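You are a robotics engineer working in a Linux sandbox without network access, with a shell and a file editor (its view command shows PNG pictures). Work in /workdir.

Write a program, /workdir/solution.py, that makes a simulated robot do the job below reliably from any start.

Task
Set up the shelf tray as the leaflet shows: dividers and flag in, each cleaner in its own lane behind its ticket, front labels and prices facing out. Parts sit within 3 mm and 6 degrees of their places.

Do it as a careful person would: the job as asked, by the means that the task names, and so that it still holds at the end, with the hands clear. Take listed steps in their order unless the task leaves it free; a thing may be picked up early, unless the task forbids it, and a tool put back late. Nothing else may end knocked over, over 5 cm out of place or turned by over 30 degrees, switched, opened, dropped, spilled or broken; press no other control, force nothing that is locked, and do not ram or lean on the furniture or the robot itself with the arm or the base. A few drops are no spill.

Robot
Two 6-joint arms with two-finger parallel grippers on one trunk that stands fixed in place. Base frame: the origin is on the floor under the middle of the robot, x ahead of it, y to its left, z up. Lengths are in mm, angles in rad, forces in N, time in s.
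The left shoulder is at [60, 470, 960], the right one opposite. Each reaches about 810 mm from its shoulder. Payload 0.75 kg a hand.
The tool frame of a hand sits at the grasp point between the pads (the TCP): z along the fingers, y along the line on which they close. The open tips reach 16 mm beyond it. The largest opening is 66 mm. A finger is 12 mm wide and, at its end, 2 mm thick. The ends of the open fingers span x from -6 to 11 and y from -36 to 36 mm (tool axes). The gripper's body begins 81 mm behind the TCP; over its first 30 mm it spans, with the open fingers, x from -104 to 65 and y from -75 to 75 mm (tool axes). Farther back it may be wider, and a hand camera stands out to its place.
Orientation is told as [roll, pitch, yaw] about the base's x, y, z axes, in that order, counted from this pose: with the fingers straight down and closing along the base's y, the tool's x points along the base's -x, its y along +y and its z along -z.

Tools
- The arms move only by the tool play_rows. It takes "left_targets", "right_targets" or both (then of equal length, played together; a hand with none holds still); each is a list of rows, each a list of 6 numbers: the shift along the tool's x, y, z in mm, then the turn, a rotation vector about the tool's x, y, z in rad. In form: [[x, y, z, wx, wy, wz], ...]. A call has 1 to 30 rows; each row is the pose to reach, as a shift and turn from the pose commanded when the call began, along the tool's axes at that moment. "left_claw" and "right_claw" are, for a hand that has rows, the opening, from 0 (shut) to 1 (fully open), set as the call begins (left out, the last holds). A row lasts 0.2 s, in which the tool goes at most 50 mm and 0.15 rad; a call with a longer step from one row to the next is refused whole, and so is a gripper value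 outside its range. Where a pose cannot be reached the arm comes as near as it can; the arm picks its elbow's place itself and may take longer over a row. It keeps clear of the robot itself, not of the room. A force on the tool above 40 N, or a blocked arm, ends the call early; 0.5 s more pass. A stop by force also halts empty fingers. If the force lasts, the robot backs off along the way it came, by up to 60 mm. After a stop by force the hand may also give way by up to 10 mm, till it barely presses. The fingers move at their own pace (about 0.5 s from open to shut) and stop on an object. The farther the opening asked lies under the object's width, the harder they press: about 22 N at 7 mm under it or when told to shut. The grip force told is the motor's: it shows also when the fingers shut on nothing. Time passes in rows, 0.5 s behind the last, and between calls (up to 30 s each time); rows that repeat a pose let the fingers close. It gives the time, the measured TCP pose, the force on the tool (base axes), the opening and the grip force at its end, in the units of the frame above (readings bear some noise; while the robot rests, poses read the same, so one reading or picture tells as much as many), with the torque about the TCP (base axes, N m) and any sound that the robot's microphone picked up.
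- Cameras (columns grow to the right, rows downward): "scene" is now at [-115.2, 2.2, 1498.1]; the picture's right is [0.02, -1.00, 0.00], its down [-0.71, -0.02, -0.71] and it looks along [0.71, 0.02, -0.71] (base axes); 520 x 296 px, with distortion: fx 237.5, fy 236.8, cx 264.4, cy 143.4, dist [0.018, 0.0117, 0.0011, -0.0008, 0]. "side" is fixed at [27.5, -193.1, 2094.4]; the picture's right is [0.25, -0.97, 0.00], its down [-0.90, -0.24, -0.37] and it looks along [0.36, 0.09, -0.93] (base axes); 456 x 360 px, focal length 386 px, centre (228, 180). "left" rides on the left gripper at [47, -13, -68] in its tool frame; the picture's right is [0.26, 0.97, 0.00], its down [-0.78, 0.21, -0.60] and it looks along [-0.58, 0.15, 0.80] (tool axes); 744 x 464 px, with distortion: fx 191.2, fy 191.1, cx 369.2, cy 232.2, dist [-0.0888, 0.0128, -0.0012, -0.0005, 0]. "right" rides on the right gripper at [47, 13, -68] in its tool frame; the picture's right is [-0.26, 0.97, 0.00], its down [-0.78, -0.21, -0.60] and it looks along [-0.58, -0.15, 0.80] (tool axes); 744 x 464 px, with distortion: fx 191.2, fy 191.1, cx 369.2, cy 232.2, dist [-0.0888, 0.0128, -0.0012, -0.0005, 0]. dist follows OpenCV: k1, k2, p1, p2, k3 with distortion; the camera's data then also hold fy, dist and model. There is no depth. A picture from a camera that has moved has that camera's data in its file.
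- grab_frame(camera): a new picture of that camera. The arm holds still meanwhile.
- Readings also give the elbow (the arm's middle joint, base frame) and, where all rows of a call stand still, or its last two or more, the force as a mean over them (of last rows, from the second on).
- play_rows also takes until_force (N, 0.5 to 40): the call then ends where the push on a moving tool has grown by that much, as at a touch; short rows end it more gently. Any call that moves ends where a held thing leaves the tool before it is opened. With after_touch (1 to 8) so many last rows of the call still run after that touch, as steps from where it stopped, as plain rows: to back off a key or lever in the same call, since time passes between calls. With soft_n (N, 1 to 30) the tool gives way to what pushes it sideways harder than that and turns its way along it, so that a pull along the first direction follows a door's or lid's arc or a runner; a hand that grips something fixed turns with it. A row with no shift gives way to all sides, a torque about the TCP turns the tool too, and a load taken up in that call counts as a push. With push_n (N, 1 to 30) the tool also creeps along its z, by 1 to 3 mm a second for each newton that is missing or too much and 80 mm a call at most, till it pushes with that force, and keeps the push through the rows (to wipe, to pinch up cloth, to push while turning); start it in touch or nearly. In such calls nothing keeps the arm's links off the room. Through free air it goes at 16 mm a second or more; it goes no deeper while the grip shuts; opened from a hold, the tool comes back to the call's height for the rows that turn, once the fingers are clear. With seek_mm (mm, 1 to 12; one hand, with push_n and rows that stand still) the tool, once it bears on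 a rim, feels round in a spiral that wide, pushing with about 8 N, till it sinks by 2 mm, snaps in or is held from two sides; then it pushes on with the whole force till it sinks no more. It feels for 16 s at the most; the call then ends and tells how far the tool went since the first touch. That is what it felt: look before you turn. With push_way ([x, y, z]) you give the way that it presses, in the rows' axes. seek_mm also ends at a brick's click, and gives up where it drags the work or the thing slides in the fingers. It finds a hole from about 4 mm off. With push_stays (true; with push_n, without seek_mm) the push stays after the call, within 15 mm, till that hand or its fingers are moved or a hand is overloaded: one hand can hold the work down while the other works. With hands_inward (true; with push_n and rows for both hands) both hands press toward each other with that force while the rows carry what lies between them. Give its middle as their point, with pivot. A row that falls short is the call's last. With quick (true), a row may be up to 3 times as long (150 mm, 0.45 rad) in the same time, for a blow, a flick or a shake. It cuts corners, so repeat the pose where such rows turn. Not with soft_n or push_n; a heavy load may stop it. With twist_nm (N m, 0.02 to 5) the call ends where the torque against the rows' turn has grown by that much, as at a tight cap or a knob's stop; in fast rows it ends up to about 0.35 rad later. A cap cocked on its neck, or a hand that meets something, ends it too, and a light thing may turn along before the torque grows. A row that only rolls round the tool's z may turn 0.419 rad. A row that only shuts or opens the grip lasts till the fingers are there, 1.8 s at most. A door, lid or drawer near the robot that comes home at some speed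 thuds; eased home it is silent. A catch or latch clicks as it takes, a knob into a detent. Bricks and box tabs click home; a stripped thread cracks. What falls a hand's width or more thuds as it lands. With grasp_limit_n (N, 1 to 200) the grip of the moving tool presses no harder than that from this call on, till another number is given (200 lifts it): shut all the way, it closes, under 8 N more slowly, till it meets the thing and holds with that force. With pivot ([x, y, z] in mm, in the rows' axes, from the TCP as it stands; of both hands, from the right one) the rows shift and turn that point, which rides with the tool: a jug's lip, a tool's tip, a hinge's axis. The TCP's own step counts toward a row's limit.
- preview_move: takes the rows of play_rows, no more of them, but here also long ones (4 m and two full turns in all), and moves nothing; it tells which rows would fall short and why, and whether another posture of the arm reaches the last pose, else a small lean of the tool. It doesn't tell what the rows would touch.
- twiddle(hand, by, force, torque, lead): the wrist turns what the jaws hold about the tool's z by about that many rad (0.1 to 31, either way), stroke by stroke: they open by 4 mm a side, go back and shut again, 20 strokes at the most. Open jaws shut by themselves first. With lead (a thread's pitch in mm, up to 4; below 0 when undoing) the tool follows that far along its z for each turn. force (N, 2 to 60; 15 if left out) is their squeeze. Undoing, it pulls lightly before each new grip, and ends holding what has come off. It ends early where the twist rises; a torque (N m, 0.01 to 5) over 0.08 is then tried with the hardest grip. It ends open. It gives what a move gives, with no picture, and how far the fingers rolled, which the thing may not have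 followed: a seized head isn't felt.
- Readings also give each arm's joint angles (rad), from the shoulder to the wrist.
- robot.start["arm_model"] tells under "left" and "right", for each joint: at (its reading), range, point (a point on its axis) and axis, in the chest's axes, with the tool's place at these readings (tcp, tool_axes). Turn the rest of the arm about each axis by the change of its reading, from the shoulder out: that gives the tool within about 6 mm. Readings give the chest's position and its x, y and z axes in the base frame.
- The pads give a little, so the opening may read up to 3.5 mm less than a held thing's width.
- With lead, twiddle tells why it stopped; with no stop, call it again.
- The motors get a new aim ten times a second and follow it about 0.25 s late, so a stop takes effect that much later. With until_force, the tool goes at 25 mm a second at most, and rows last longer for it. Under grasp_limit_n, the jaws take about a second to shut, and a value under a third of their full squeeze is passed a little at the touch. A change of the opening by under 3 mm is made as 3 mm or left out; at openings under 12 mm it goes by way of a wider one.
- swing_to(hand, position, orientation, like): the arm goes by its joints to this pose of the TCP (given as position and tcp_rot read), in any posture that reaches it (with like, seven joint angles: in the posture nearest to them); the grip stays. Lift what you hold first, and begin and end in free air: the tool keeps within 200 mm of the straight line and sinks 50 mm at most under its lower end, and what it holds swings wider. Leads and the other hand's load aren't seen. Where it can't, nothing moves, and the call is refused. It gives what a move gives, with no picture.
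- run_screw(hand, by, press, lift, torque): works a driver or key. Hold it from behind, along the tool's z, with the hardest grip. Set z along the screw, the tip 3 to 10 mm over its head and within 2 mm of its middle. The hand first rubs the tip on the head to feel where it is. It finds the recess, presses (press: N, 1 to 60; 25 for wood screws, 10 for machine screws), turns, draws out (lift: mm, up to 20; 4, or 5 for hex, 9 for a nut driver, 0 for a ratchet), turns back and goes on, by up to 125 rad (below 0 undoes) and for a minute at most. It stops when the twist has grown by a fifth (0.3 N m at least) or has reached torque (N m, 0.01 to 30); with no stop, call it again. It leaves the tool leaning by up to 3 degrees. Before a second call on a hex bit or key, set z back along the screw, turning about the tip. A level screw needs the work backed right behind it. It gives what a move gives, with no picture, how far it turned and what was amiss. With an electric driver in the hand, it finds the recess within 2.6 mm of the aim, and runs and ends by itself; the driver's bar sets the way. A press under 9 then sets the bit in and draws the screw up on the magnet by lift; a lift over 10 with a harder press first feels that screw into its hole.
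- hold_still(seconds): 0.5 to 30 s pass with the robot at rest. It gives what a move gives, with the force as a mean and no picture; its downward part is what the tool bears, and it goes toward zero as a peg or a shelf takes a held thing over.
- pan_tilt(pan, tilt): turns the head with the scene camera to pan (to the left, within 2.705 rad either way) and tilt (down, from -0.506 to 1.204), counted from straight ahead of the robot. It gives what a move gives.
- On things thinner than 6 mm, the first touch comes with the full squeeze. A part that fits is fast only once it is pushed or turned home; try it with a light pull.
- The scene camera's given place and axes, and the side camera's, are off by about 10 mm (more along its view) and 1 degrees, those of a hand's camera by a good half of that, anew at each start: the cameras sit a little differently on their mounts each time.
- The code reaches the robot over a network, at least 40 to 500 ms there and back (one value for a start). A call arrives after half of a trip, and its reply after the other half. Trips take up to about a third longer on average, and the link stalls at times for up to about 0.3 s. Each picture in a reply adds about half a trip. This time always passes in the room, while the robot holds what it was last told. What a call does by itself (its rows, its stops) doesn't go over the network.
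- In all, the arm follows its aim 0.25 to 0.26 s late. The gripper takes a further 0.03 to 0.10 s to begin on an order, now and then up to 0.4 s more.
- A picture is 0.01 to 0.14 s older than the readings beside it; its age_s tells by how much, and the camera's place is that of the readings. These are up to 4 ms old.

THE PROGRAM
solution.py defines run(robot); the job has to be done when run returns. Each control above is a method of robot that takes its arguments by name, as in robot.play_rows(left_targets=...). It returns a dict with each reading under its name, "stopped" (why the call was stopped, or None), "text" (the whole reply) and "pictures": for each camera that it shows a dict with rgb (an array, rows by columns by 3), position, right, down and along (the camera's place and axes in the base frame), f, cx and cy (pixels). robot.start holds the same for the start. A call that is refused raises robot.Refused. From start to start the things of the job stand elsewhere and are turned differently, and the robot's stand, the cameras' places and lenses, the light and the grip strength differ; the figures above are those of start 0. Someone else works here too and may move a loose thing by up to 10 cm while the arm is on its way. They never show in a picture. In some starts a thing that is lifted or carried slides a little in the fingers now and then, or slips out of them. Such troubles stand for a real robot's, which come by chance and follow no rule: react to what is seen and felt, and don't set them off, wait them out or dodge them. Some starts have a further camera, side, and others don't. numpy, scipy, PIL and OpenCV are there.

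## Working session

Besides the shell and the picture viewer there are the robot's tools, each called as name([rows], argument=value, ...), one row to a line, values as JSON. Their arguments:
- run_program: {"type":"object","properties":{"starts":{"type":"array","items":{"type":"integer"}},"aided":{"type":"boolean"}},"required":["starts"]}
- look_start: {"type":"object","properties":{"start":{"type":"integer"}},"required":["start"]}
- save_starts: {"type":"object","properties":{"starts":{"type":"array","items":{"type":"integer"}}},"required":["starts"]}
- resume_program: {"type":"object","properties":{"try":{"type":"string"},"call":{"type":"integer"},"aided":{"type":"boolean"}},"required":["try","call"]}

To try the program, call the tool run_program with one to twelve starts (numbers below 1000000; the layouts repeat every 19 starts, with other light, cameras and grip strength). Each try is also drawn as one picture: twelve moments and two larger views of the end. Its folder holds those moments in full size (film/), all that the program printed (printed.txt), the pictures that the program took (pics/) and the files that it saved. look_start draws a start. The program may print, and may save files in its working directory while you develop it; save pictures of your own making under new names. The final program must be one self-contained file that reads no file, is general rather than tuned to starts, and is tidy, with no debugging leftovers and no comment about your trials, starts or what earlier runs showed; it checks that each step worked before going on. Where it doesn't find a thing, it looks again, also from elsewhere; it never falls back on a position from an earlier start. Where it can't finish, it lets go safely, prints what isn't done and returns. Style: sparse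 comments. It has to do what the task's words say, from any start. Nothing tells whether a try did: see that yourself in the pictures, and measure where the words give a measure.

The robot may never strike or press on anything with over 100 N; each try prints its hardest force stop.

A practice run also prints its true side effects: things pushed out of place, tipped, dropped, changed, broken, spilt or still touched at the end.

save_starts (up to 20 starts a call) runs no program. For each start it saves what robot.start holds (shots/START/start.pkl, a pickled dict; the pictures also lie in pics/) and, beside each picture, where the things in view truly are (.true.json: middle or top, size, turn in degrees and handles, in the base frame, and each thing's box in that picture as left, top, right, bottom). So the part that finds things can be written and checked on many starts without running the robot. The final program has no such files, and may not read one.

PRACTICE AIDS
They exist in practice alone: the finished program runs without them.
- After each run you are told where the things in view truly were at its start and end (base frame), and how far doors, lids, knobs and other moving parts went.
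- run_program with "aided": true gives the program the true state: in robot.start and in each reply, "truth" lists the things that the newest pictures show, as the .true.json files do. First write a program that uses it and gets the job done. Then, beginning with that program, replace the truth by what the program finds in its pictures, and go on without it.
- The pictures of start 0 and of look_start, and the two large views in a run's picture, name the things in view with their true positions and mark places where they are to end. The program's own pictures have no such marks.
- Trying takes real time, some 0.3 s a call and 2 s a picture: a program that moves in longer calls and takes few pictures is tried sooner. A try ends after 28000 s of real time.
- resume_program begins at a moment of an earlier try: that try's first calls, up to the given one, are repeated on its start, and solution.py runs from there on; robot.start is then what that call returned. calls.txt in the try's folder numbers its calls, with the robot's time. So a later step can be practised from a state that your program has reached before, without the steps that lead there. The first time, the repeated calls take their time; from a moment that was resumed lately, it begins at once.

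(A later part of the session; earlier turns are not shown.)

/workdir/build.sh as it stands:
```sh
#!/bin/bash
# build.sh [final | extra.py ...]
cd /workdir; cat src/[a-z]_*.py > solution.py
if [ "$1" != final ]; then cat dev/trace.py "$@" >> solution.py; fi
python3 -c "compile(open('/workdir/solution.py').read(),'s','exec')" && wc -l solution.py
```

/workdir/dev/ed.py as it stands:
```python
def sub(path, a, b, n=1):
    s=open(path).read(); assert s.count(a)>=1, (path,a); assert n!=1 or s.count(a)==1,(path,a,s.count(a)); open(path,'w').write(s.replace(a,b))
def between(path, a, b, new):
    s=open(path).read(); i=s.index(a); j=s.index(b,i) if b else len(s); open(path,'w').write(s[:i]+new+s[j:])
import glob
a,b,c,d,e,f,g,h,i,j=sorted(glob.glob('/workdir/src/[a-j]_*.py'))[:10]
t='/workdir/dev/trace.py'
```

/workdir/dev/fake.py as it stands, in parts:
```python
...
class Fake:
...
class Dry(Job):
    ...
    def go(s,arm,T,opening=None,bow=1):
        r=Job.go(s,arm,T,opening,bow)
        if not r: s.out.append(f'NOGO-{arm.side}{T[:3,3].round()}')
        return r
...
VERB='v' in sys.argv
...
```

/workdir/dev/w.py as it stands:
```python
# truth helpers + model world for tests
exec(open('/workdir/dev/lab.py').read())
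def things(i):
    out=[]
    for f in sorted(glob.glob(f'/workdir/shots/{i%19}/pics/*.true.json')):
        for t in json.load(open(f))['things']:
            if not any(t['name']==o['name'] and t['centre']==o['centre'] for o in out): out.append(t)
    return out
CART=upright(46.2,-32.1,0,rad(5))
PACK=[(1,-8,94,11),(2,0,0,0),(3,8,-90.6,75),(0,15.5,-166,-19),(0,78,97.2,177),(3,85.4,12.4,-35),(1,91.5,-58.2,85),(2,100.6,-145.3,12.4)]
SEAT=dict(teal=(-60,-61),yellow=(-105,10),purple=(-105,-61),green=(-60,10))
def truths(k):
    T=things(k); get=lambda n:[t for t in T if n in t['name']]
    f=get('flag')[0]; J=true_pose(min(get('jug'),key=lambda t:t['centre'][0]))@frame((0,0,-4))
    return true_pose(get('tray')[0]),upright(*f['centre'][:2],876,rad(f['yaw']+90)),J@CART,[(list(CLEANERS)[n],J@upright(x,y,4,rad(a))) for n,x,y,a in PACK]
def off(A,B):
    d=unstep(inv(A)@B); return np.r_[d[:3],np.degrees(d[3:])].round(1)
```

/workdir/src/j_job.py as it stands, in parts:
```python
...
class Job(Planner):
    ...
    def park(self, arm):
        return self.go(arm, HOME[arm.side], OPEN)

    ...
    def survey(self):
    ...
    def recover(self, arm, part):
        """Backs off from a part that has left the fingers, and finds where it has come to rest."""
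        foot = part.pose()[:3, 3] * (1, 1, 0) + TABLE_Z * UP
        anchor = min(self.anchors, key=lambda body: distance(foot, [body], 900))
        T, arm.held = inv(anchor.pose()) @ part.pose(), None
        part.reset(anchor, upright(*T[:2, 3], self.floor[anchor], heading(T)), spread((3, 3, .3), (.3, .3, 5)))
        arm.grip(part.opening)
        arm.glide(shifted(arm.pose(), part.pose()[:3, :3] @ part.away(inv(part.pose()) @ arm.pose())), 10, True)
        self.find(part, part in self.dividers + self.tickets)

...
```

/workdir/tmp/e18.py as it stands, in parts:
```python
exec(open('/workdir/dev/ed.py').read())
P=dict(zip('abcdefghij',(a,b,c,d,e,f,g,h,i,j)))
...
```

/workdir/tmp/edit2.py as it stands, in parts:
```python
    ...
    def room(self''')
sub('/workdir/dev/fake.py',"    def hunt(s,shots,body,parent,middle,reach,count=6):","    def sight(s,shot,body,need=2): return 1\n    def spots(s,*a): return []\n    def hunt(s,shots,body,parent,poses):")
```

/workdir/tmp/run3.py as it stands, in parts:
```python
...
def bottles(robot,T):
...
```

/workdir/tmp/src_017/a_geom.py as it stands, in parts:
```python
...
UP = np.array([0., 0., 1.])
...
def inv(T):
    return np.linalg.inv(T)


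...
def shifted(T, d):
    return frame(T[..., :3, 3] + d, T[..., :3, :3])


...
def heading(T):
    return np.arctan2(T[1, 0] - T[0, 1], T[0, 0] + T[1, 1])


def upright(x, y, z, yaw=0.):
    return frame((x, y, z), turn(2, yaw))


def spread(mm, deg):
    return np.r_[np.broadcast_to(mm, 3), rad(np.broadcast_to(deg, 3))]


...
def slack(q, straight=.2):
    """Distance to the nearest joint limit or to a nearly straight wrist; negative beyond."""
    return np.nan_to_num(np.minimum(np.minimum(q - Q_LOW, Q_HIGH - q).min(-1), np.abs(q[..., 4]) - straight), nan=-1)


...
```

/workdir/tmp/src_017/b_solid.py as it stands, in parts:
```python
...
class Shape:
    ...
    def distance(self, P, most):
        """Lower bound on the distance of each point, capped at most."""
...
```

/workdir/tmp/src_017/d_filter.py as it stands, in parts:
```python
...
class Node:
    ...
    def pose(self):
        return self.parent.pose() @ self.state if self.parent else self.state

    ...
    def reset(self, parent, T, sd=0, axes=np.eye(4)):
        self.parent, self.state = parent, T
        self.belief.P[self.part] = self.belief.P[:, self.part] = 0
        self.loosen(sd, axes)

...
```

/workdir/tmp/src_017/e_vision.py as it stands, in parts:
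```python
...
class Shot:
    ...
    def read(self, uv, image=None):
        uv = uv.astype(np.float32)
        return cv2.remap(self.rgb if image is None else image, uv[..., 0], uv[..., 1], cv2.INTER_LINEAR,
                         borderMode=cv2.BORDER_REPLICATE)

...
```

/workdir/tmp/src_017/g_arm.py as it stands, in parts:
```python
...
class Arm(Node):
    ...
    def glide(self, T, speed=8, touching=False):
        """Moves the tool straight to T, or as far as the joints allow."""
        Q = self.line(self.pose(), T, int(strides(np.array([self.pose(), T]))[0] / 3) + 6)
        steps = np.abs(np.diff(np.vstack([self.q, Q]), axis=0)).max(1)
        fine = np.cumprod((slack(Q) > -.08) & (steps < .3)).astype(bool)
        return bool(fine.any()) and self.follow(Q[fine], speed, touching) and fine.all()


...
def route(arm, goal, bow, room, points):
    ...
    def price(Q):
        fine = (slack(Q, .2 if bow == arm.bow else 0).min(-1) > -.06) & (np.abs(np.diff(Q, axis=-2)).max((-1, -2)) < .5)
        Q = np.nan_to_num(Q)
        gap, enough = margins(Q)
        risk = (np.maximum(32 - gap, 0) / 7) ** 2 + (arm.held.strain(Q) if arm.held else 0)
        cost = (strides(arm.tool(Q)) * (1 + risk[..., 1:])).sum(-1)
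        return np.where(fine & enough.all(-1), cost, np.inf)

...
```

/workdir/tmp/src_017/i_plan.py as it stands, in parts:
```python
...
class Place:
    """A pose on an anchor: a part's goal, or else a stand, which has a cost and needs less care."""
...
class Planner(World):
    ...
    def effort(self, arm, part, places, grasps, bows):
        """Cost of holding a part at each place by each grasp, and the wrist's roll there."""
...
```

```bash
cd /workdir && cat > tmp/trap.py <<'EOF'
# can an arm always get home after gliding as far as the joints allow?
import sys
src=open('/workdir/dev/fake.py').read(); exec(src[:src.index("VERB=")]); VERB=False
rng=np.random.default_rng(0); bad=n=edge=0
for k in (0,1,7,13):
    job=Dry(Fake(k)); job.robot.width=0; job.truth=truths(k); job.out=[]; job.hops_=0; job.survey()
    for arm in job.arms: job.park(arm)
    for _ in range(14):
        part=job.bottles[rng.integers(8)]; arm=job.right
        cost=job.effort(arm,part,[Place(part.parent,part.state)],part.grasps,part.bows)[0][0]
        G=part.grasps[rng.choice(np.flatnonzero(np.isfinite(cost)))]
        if not job.go(arm,shifted(part.pose()@G,48*UP),52): continue
        q0,a0,T0=arm.q,arm.aim,job.robot.T['right']
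        arm.glide(shifted(arm.pose(),rng.uniform(60,300)*UP),10,True); s=slack(arm.q); n+=1; edge+=s<-.06
        if not job.park(arm):
            bad+=1; job.robot.T['right']=T0; arm.q,arm.aim=q0,a0; job.park(arm)
print(n,'tries',edge,'beyond margin',bad,'trapped')
EOF
export OMP_NUM_THREADS=1; echo before; timeout 280 python3 tmp/trap.py 2>&1 | tail -3
python3 - <<'EOF'
exec(open('/workdir/dev/ed.py').read())
sub(g,'''        fine = (slack(Q, .2 if bow == arm.bow else 0).min(-1) > -.06) & (np.abs(np.diff(Q, axis=-2)).max((-1, -2)) < .5)
''','''        fine = slack(Q, .2 if bow == arm.bow else 0).min(-1) > min(-.06, slack(arm.q) - .02)
        fine &= np.abs(np.diff(Q, axis=-2)).max((-1, -2)) < .5
''')
sub(j,'''        anchor = min(self.anchors, key=lambda body: distance(foot, [body], 900))
        T, arm.held = inv(anchor.pose()) @ part.pose(), None
        part.reset(anchor, upright(*T[:2, 3], self.floor[anchor], heading(T)), spread((3, 3, .3), (.3, .3, 5)))
''','''        anchor = min(self.anchors, key=lambda body: distance(foot, [body], 900))
        floor = self.floor[anchor] if distance(foot, [anchor], 9) < 4 else 0
        T, arm.held = inv(anchor.pose()) @ part.pose(), None
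        part.reset(anchor, upright(*T[:2, 3], floor, heading(T)), spread((3, 3, .3), (.3, .3, 5)))
''')
EOF
./build.sh final; echo after; timeout 280 python3 tmp/trap.py 2>&1 | tail -3
```

```text
before
56 tries 25 beyond margin 25 trapped
1949 solution.py
after
56 tries 25 beyond margin 0 trapped
```

```bash
cd /workdir && ls && wc -l src/*.py solution.py && cat build.sh && ls runs | tail -15
```

```text
build.sh
dev
pics
runs
shots
solution.py
src
start0
tmp
   135 src/a_geom.py
   111 src/b_solid.py
   129 src/c_models.py
    98 src/d_filter.py
   235 src/e_vision.py
    97 src/f_search.py
   278 src/g_arm.py
   278 src/h_world.py
   127 src/i_plan.py
   461 src/j_job.py
  1949 solution.py
  3898 total
#!/bin/bash
# build.sh [final | extra.py ...]
cd /workdir; cat src/[a-z]_*.py > solution.py
if [ "$1" != final ]; then cat dev/trace.py "$@" >> solution.py; fi
python3 -c "compile(open('/workdir/solution.py').read(),'s','exec')" && wc -l solution.py
016_start129
016_start130
016_start131
017_start21898
017_start264303
017_start271776
017_start364436
017_start445619
017_start489739
017_start51593
017_start598878
017_start637380
017_start764835
017_start767611
017_start930547
```

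```bash
cd /workdir && cat src/j_*.py
```

```text
# ---------------------------------------------------------------- the job

class Job(Planner):
    def go(self, arm, T, opening=None, bow=1):
        """Takes the tool to T round all that is known; the other arm makes way if need be."""
        points = [finger_skin(opening or arm.gap)] + ([put(arm.held.state, arm.held.skin)] if arm.held else [])
        for attempt in range(3):
            way = route(arm, T, arm.bow if arm.held else bow, self.room(), np.vstack(points))
            if way:
                if arm.follow(*way, **({arm.side + '_claw': opening / OPEN} if opening else {})):
                    return True
            elif attempt or arm.twin.held or T is HOME[arm.side] or not self.park(arm.twin):
                break
        return False

    def park(self, arm):
        return self.go(arm, HOME[arm.side], OPEN)

    def see(self, arms, *bodies):
        """Takes a picture with each arm. Returns, for each body, the pictures that bear it out."""
        shots = [self.shoot(arm) for arm in arms]
        return [self.match(shots, body) for body in bodies]

    def view(self, arm, targets, hidden, distance, tilt, used, liking=np.zeros_like, others=()):
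        """Takes a hand camera to a good place to look from, other than those used already."""
        for _ in range(3):
            balls = [*others, arm.twin.balls(arm.twin.q)]
            T = self.viewpoint(arm, targets, hidden, balls, distance, tilt, used, liking)
            if T is None:
                break
            used.append(T)
            if strides(np.array([arm.pose(), T]))[0] < 30 or self.go(arm, T, OPEN):
                return True
        return False

    # ---- finding things

    def overview(self, *anchors):
        """Finds the tray, the holder or the carton with the head camera, turning the head if one is missing."""
        missing = list(anchors)
        sides = {self.tray: (50, -330, 450), self.holder: (450, 50, -330), self.carton: (-330, 50, 450)}
        for pan, tilt in ((0, .8), (.3, .75), (-.3, .75), (0, 1.), (0, .6)):
            self.robot.pan_tilt(pan=pan, tilt=tilt)
            shots = [self.shoot()]
            for body in self.anchors:
                if body in self.known and body not in missing:
                    self.match(shots, body)
            missing = [body for body in missing if not any(
                self.hunt(shots, body, None, self.spots(shots, body, np.array([430, y, TABLE_Z]), (210, 300)))
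                for y in sides[body])]
            if not missing:
                return self.keep_out()
        raise Stuck('the ' + missing[0].name + ' is not to be seen')

    def tour(self, arm, other, stops):
        """Pictures of the tray and another anchor from some (point, half sizes, distance, tilt, azimuth).

        The clearest sights are taken in first, while the arm's errors are still unknown. None if there is no clear one.
        """
        shots, used = [], []
        for middle, size, distance, tilt, azimuth in stops:
            targets = middle + np.array(list(itertools.product(*[(-s, s) for s in size])))
            if self.view(arm, targets, None, distance, tilt, used, lambda a: -((np.degrees(a) - azimuth) / 30) ** 2):
                shots.append(self.shoot(arm))
        arm.calibrated = arm.calibrated or self.calibrate(arm, shots)
        clarity = {(shot, body): (self.sight(shot, body) or 0) / body.need
                   for shot in shots for body in (self.tray, other)}
        if not arm.calibrated or max(clarity.values(), default=0) < 1.3:
            return None
        seen = {body for shot, body in sorted(clarity, key=clarity.get, reverse=True) if self.match([shot], body)}
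        return shots if len(seen) == 2 else None

    def survey(self):
        self.barred = [barrier(frame((0, 0, TABLE_Z)), (250, 800), (-800, 800), 200)]
        for arm in self.arms:
            arm.rest()
            if not self.park(arm):
                raise Stuck('an arm cannot leave its starting place')
        self.overview(*self.anchors)
        for swerve in (0, 25, -25, 12, -12):
            tray, holder = put(self.tray.pose(), (0, 0, 45)), put(self.holder.pose(), (-70, -80, 85))
            shots = self.tour(self.left, self.holder, [(holder, (30, 60, 5), 250, 30, swerve - 15),
                                                       (tray, (50, 90, 5), 260, 35, swerve - 40),
                                                       (holder, (30, 60, 5), 200, 55, swerve)])
            if shots and self.name_tickets(shots):
                break
            self.regain(self.tray, self.holder)
        else:
            raise Stuck('the dividers and tickets are not clearly to be seen')
        self.park(self.left)
        for swerve in (0, 20, -20, 35, -35):
            tray, carton = put(self.tray.pose(), (0, 0, 45)), put(self.carton.pose(), (0, 0, 110))
            shots = self.tour(self.right, self.carton, [(tray, (50, 90, 5), 260, 35, swerve + 40)] + [
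                (carton, (40, 110, 5), 270, tilt, azimuth + swerve)
                for tilt, azimuth in ((15, 45), (12, 0), (15, -45), (45, 5))])
            if shots and self.find_bottles(shots[1:]):
                return self.keep_out()
            self.regain(self.carton)
        raise Stuck('not all cleaners are to be seen')

    def find_bottles(self, shots):
        """Finds the bottles in the carton; a second round seeks anew those that do not hold up beside the rest."""
        for _ in range(2):
            for part in self.bottles[::2] + self.bottles[1::2]:
                if part not in self.known:
                    floor = put(self.carton.pose(), (0, 0, 4))
                    self.hunt(shots, part, self.carton, self.spots(shots, part, floor, (110, 200)))
            self.known[:] = [body for body in self.known if body not in self.bottles
                             or sum((self.sight(shot, body) or 0) >= body.need for shot in shots) > 1]
        return all(part in self.known for part in self.bottles)

    def keep_out(self):
        """Bars the space of the leaflet and the shelf, behind the anchors, and that of bottles not yet found."""
        self.barred = [barrier(self.holder.pose(), (44, 300), (-300, 220), 320),
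                       barrier(self.carton.pose(), (94, 300), (-330, -30), 300),
                       barrier(self.tray.pose(), (100, 215), (-400, 400), 40),
                       barrier(self.tray.pose(), (215, 500), (-900, 900), 500)]
        if not all(part in self.known for part in self.bottles):
            self.barred.append(barrier(self.carton.pose(), (-90, 90), (-175, 175), 195))

    def name_tickets(self, shots):
        """Tells the tickets by their colours and puts them in the order of the lanes."""
        rim = [(-2, y, z) for y in (-28.7, 28.7) for z in range(22, 48, 4)]
        rim += [(x, y, z) for y in range(-24, 25, 6) for x, z in ((-2, 48), (-2, 18.5), (0, 50))]
        costs = []
        for part in self.tickets:
            P, tones = put(part.pose(), rim), []
            for shot in shots:
                uv = shot.pixel(P)
                seen = shot.inside(uv) & (shot.cast(P)[1] == shot.bodies.index(part))
                tones += list(tone(shot.read(uv[None])[0])[seen])
            if len(tones) < 15:
                return False
            misfit = unlike(np.array(tones)[:, None], tone(np.float32(list(TICKETS.values()))))
            costs.append(np.mean(np.minimum(misfit, 4), 0))
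        order = min(itertools.permutations(range(4)), key=lambda order: sum(costs[k][n] for n, k in enumerate(order)))
        self.tickets = [self.tickets[k] for k in order]
        for part, (name, colour) in zip(self.tickets, TICKETS.items()):
            part.name, part.shape = name + ' ticket', Shape(ticket_pieces(colour))
        return True

    def regain(self, *anchors):
        """Takes the free arms out of the head camera's view and finds some anchors anew."""
        for arm in self.arms:
            if not arm.held:
                self.park(arm)
        self.overview(*anchors)

    def find(self, part, doubted=False):
        """Looks for a part from several sides, and for what it stands in, until its pose is confirmed."""
        anchor, used, shots = part.parent, [], []
        arm = min(self.arms, key=lambda arm: norm(part.pose()[:2, 3] - SHOULDER[arm.side][:2]))
        for attempt in range(7):
            targets = put(part.pose(), part.skin[::len(part.skin) // 20])
            if not self.view(arm, targets, part, 215 + 20 * attempt, (40, 20, 55)[attempt % 3], used):
                arm = arm.twin
                continue
            shots = [self.shoot(arm)] + shots[:3]
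            based, found = self.match(shots[:1], anchor), not doubted and self.match(shots[:1], part)
            if not (based or doubted or found and self.faint(anchor)):
                self.regain(anchor)
                shots, found = [], False
            elif not found and part.kind == 'bottle' and len(shots) > 1:
                found = self.hunt(shots, part, anchor, self.spots(shots, part, part.pose()[:3, 3], (125, 125)))
            elif not found and part.kind != 'flag' and len(shots) > 2:
                found = self.hunt(shots, part, anchor, self.tumbles(part))
            if found and (part.kind != 'bottle' or self.sure(part) or attempt > 0):
                return
        raise Stuck('the ' + part.name + ' is not to be seen')

    def recover(self, arm, part):
        """Backs off from a part that has left the fingers, and finds where it has come to rest."""
        foot = part.pose()[:3, 3] * (1, 1, 0) + TABLE_Z * UP
        anchor = min(self.anchors, key=lambda body: distance(foot, [body], 900))
        floor = self.floor[anchor] if distance(foot, [anchor], 9) < 4 else 0
        T, arm.held = inv(anchor.pose()) @ part.pose(), None
        part.reset(anchor, upright(*T[:2, 3], floor, heading(T)), spread((3, 3, .3), (.3, .3, 5)))
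        arm.grip(part.opening)
        arm.glide(shifted(arm.pose(), part.pose()[:3, :3] @ part.away(inv(part.pose()) @ arm.pose())), 10, True)
        self.find(part, part in self.dividers + self.tickets)

    # ---- handling

    def post(self, arm, part, place, grasp, bow, used):
        """Takes the free hand to where it can watch a part being set down: a tall one, across the other hand's view."""
        def liking(azimuth):
            edge_on = np.sin(azimuth - heading(poses[0])) ** 4 * (part.name not in ('bleach', 'flag'))
            in_line = (own[0] * np.cos(azimuth) + own[1] * np.sin(azimuth)) ** 2
            return -(part.kind in ('bottle', 'flag')) * (edge_on + in_line)

        rise = self.rise(part, place.anchor)
        poses = [place.pose(0), place.pose(rise)] + ([] if arm.held else [part.pose(), shifted(part.pose(), rise * UP)])
        own = unit((poses[0] @ grasp @ arm.camera.state - poses[0])[:3, 3] * (1, 1, .3))
        others = [arm.balls(q) for q in arm.angles(np.array(poses) @ grasp, bow) if np.isfinite(q).all()]
        others += [(put(T, part.balls[:, :3]), part.balls[:, 3]) for T in poses]
        low = part.skin[part.skin[:, 2] < 110]
        targets = put(place.pose(12 if part.kind == 'bottle' else part.depth + 4), low[::len(low) // 24])
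        self.view(arm.twin, targets, part, 215 if part.kind == 'bottle' else 185, 45, used, liking, others)

    def pick(self, arm, part, grasp, bow):
        """Takes hold of a part and lifts it clear. False if it is not where it was believed or is not caught."""
        def tool(share):
            return part.pose() @ shifted(grasp, share * part.away(grasp))

        def miss():
            return (inv(tool(0)) @ arm.pose() @ np.r_[PINCH, 1])[:3] - PINCH

        def unchanged(share):
            return strides(np.array([arm.pose(), tool(share)]))[0] < 45

        anchor = part.parent
        if not self.go(arm, tool(1), part.opening, bow):
            return False
        part.loosen(spread((.7, .7, 0), (0, 0, 1)) if part.kind == 'bottle' else SEATED)
        based, found = self.see([arm], anchor, part)
        if not (found and (based or self.faint(anchor)) and unchanged(1)):
            return False
        clear = tool(1)
        for share in (.75, .3, .08):
            arm.glide(tool(share), 12)
        self.see([arm], anchor, part)
        for _ in range(4 if unchanged(0) else 0):
            arm.glide(tool(0))
            if (np.abs(miss()) < (1.5, .7, 1.5)).all():
                break
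        if unchanged(0) and norm(miss()) < 5:
            arm.grip(0)
        if abs(arm.gap - part.width) > (1.6 if part.width < 4 else 5):
            arm.grip(part.opening)
            arm.glide(clear, 12)
            return False
        pads = frame(put(grasp, PINCH), np.c_[np.cross(grasp[:3, 1], UP), grasp[:3, 1], UP])
        twist = part.kind == 'bottle'
        part.pass_to(arm)
        part.loosen(spread((.7, 5, .7), (4, 1, 1.2 if twist else 4)), pads)
        part.pin(inv(grasp), spread((1e3, .35, 1e3), (.7, 1e3, 1e3 if twist else .7)), pads)
        arm.held = part
        arm.fade(150)
        anchor.loosen(spread((1.5, 1.5, 0), (0, 0, .6)) * (1 if anchor is self.holder else .3))
        self.lift(arm, part, anchor)
        return True

    def lift(self, arm, part, anchor):
        """Raises a held part straight up until it is seen to be clear of what stood round it."""
        start, rise = arm.pose(), self.rise(part, anchor)
        arm.glide(shifted(start, 8 * UP), 9, True)
        for _ in range(3):
            arm.glide(shifted(start, rise * UP), 9, True)
            self.inspect(arm, part, anchor)
            lowest = put(inv(anchor.pose()) @ part.pose(), part.foot)[:, 2].min()
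            short = self.rise(part, anchor) + self.floor[anchor] - lowest
            rise += short
            if short < 9:
                break

    def inspect(self, arm, part, anchor):
        """Measures a held part and an anchor with both hand cameras. True if both were seen."""
        part.loosen(spread((.4, .1, .4), (.15, .5, .15)), inv(part.state) @ frame(PINCH))
        return all(self.see([arm.twin, arm], anchor, part))

    def hang(self, arm, place, height, aside=(0, 0), speed=8, touching=False):
        return arm.glide(place.pose(height, aside) @ inv(arm.held.state), speed, touching)

    def steer(self, arm, place, height, within, aside=(0, 0)):
        for k in range(4):
            self.hang(arm, place, height - .4 * k, aside)
            if (np.abs(place.miss(arm.held)[:, :2] - aside) < within).all():
                break

    def insert(self, arm, part, place):
        """Puts a hovering plate or stem into its slot. A divider enters short of the back stop and slides up to it."""
        mouth, short = part.depth, np.array([-3.5 * (part.kind == 'divider') * np.cos(heading(place.T)), 0])
        for _ in range(3):
            self.steer(arm, place, mouth + 9, 2, short)
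            if not self.inspect(arm, part, place.anchor):
                break
            self.steer(arm, place, mouth + 4.5, (2, .8) if short.any() else .9, short)
            for height in (mouth - 3, mouth - 8):
                self.hang(arm, place, height, short, 4, True)
            if place.miss(part)[:, 2].min() > mouth - 3:
                continue
            for height in (mouth - 9, 8) if short.any() else ():
                self.hang(arm, place, height, -.15 * short, 4, True)
            for press in (2, 7):
                self.hang(arm, place, -press, speed=5, touching=True)
                seen, miss = self.inspect(arm, part, place.anchor), place.miss(part)
                if not seen or miss[:, 2].min() < 2:
                    break
            if seen and miss[:, 2].min() < 2.5 and miss[:, 2].max() < 7 and norm(miss[:, :2]).max() < 3:
                return part is not self.flag or self.hover(arm, part, place, 125)
            self.hang(arm, place, mouth + 7, speed=6, touching=True)
        return False

    def stand(self, arm, part, place):
        """Steers a hovering bottle down onto its place."""
        rise = self.rise(part, place.anchor)
        self.steer(arm, place, rise - 3, 2.5)
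        self.hang(arm, place, rise / 2, speed=12)
        self.steer(arm, place, 7, 2)
        return self.inspect(arm, part, place.anchor) and self.hover(arm, part, place)

    def hover(self, arm, part, place, height=0):
        """Centres a part that all but touches its place: pressed on, it would swing in the fingers."""
        for k in range(12):
            self.hang(arm, place, 1.6, speed=5)
            miss = place.miss(part, height)
            if norm(miss[:, :2].mean(0)) < (1 if place.final else 2.5) * (.7 + .07 * k) and miss[:, 2].min() < 2.2:
                return True
            if k and miss[:, 2].min() > 5:
                break
        return False

    def release(self, arm, part, place):
        """Opens the hand, draws it clear and measures where the part has come to rest."""
        grasp, anchor = inv(part.state), place.anchor
        arm.grip(part.opening)
        arm.held = None
        arm.fade(150)
        part.pass_to(anchor)
        anchor.loosen(spread((.4, .4, 0), (0, 0, .15)))
        part.loosen(spread((.7, .7, 20), (20, 20, 1.2)))
        if part is self.flag:
            part.reset(anchor, place.T, spread(.3, (1.2, 1.2, 1.5)), IN_SOCKET)
        else:
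            mm, deg = (.2, .15) if part.kind == 'bottle' else (1.5, 1.2)
            resting = upright(*part.state[:2, 3], place.T[2, 3], heading(part.state))
            part.pin(resting, spread((1e3, 1e3, mm), (deg, deg, 1e3)))
        start = arm.pose()
        for share in (.3, 1):
            arm.glide(shifted(start, share * place.pose()[:3, :3] @ part.away(grasp)), 10, True)
        shots = [self.shoot(arm.twin), self.shoot(arm)]
        part.pass_to(None)
        self.match(shots, anchor)
        part.pass_to(anchor)
        if not self.match(shots, part):
            self.find(part)
        if part in self.dividers + self.tickets and place.has(part, 2):
            part.pin(place.T, SEATED)

    def carry(self, arm, part, place, left, grasp):
        """Takes a held part to a place and sets it down there, or else at the next best one, which it returns."""
        def shifted_in_hand():
            return strides(np.array([inv(part.state), grasp]))[0] > 35

        used = []
        for attempt in range(8):
            if attempt or shifted_in_hand():
                place, grasp = self.choose(arm, part, left), inv(part.state)
            rise = self.rise(part, place.anchor)
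            if self.go(arm, place.pose(rise) @ inv(part.state)):
                self.post(arm, part, place, inv(part.state), arm.bow, used)
                if not self.inspect(arm, part, place.anchor):
                    if attempt % 2:
                        self.regain(place.anchor)
                elif shifted_in_hand():
                    continue
                elif (self.stand if part.kind == 'bottle' else self.insert)(arm, part, place):
                    self.release(arm, part, place)
                    return place
                else:
                    self.hang(arm, place, rise, speed=10, touching=True)
            left[place] += 1.2 * HOP
        raise Stuck('the ' + part.name + ' does not go into its place')

    def let_go(self, arm):
        """Lowers what a hand still holds onto whatever lies below it, and opens the hand."""
        part = arm.held
        with contextlib.suppress(Slipped):
            arm.glide(self.lowered(part, part.pose()) @ inv(part.state), 5, True)
        arm.held = None
        part.pass_to(None)
        arm.grip(part.opening)
        arm.glide(shifted(arm.pose(), 50 * UP), 8, True)

    def bring(self, part, goal):
        """Takes a part to its goal, by way of stands if one grasp won't do."""
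        within, origin = 1.3, Place(part.parent, part.state)
        if part.kind == 'bottle' and not self.sure(part):
            self.find(part)
        for _ in range(12):
            if self.left.reply['time_s'] > PATIENCE:
                break
            arm, k, place, left = self.plan(part, goal)
            grasp, origin = part.grasps[k], Place(part.parent, part.state) if part.kind == 'bottle' else origin
            self.post(arm, part, place, grasp, part.bows[k], [])
            try:
                if not self.pick(arm, part, grasp, part.bows[k]):
                    part.costs[k] += 2
                    self.find(part)
                    continue
                origin = self.carry(arm, part, place, {origin: 4 * HOP, **left}, grasp)
                part.costs[k] += 1 if origin is place else 3
                within = min(within + .35 * (origin is goal), 2.7)
            except Slipped:
                self.recover(arm, part)
            if goal.has(part, within):
                return
        raise Stuck('the ' + part.name + ' does not stay in its place')

    def steps(self):
        """Each part with its place, in the leaflet's order; within a step, the far places first."""
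        for part, y in zip(self.dividers[::-1], SLOTS[::-1]):
            yield part, (0, y)
        for part, y in zip(self.tickets[::-1], LANES[::-1]):
            yield part, (POCKET_X, y)
        yield self.flag, (SOCKET_X, 0)
        for row in (0, 1):
            for (name, kind), y in zip(CLEANERS.items(), LANES):
                waiting = [part for part in self.bottles if part.name == name and part not in self.done]
                yield min(waiting, key=lambda part: part.pose()[0, 3]), (kind['places'][row], y + kind['places'][2])

    def review(self):
        """Looks at the tray from both sides. Returns the parts that are not in their places."""
        shots = []
        for arm, side in ((self.left, 1), (self.right, -1)):
            used = []
            for y, tilt in ((90, 50), (0, 35)):
                corners = itertools.product((-85, 0), (side * y - 60, side * y + 60), (60, 120))
                targets = put(self.tray.pose(), list(corners))
                if self.view(arm, targets, None, 230, tilt, used):
                    shots.append(self.shoot(arm))
            self.park(arm)
        if not self.match(shots, self.tray):
            self.regain(self.tray)
            return self.review() if self.left.reply['time_s'] < PATIENCE else list(self.done)
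        return [part for part, goal in self.done.items()
                if not self.match(shots, part) and part.kind != 'divider'
                or not goal.has(part, 3 if part is self.flag else 2.6)]

    def work(self):
        self.survey()
        for part, (x, y) in self.steps():
            goal = Place(self.tray, upright(x, y, FLOOR_Z), final=True)
            self.bring(part, goal)
            self.done[part] = goal
        for last in (False, True):
            amiss = {part: self.done.pop(part) for part in self.review()}
            if not amiss or last:
                break
            for part, goal in amiss.items():
                self.find(part)
                if not goal.has(part, 2.4):
                    self.bring(part, goal)
                self.done[part] = goal


def run(robot):
    job, why = Job(robot), 'not seen in place at the end'
    try:
        job.work()
    except (Stuck, robot.Refused, np.linalg.LinAlgError) as trouble:
        why = trouble
    for arm in job.arms:
        if arm.held:
            job.let_go(arm)
    for arm in job.arms:
        job.park(arm)
    undone = [part.name for part in job.parts() if part not in job.done]
    print(f'Not done: {", ".join(undone)} ({why}).' if undone else 'The tray is set up.')
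```

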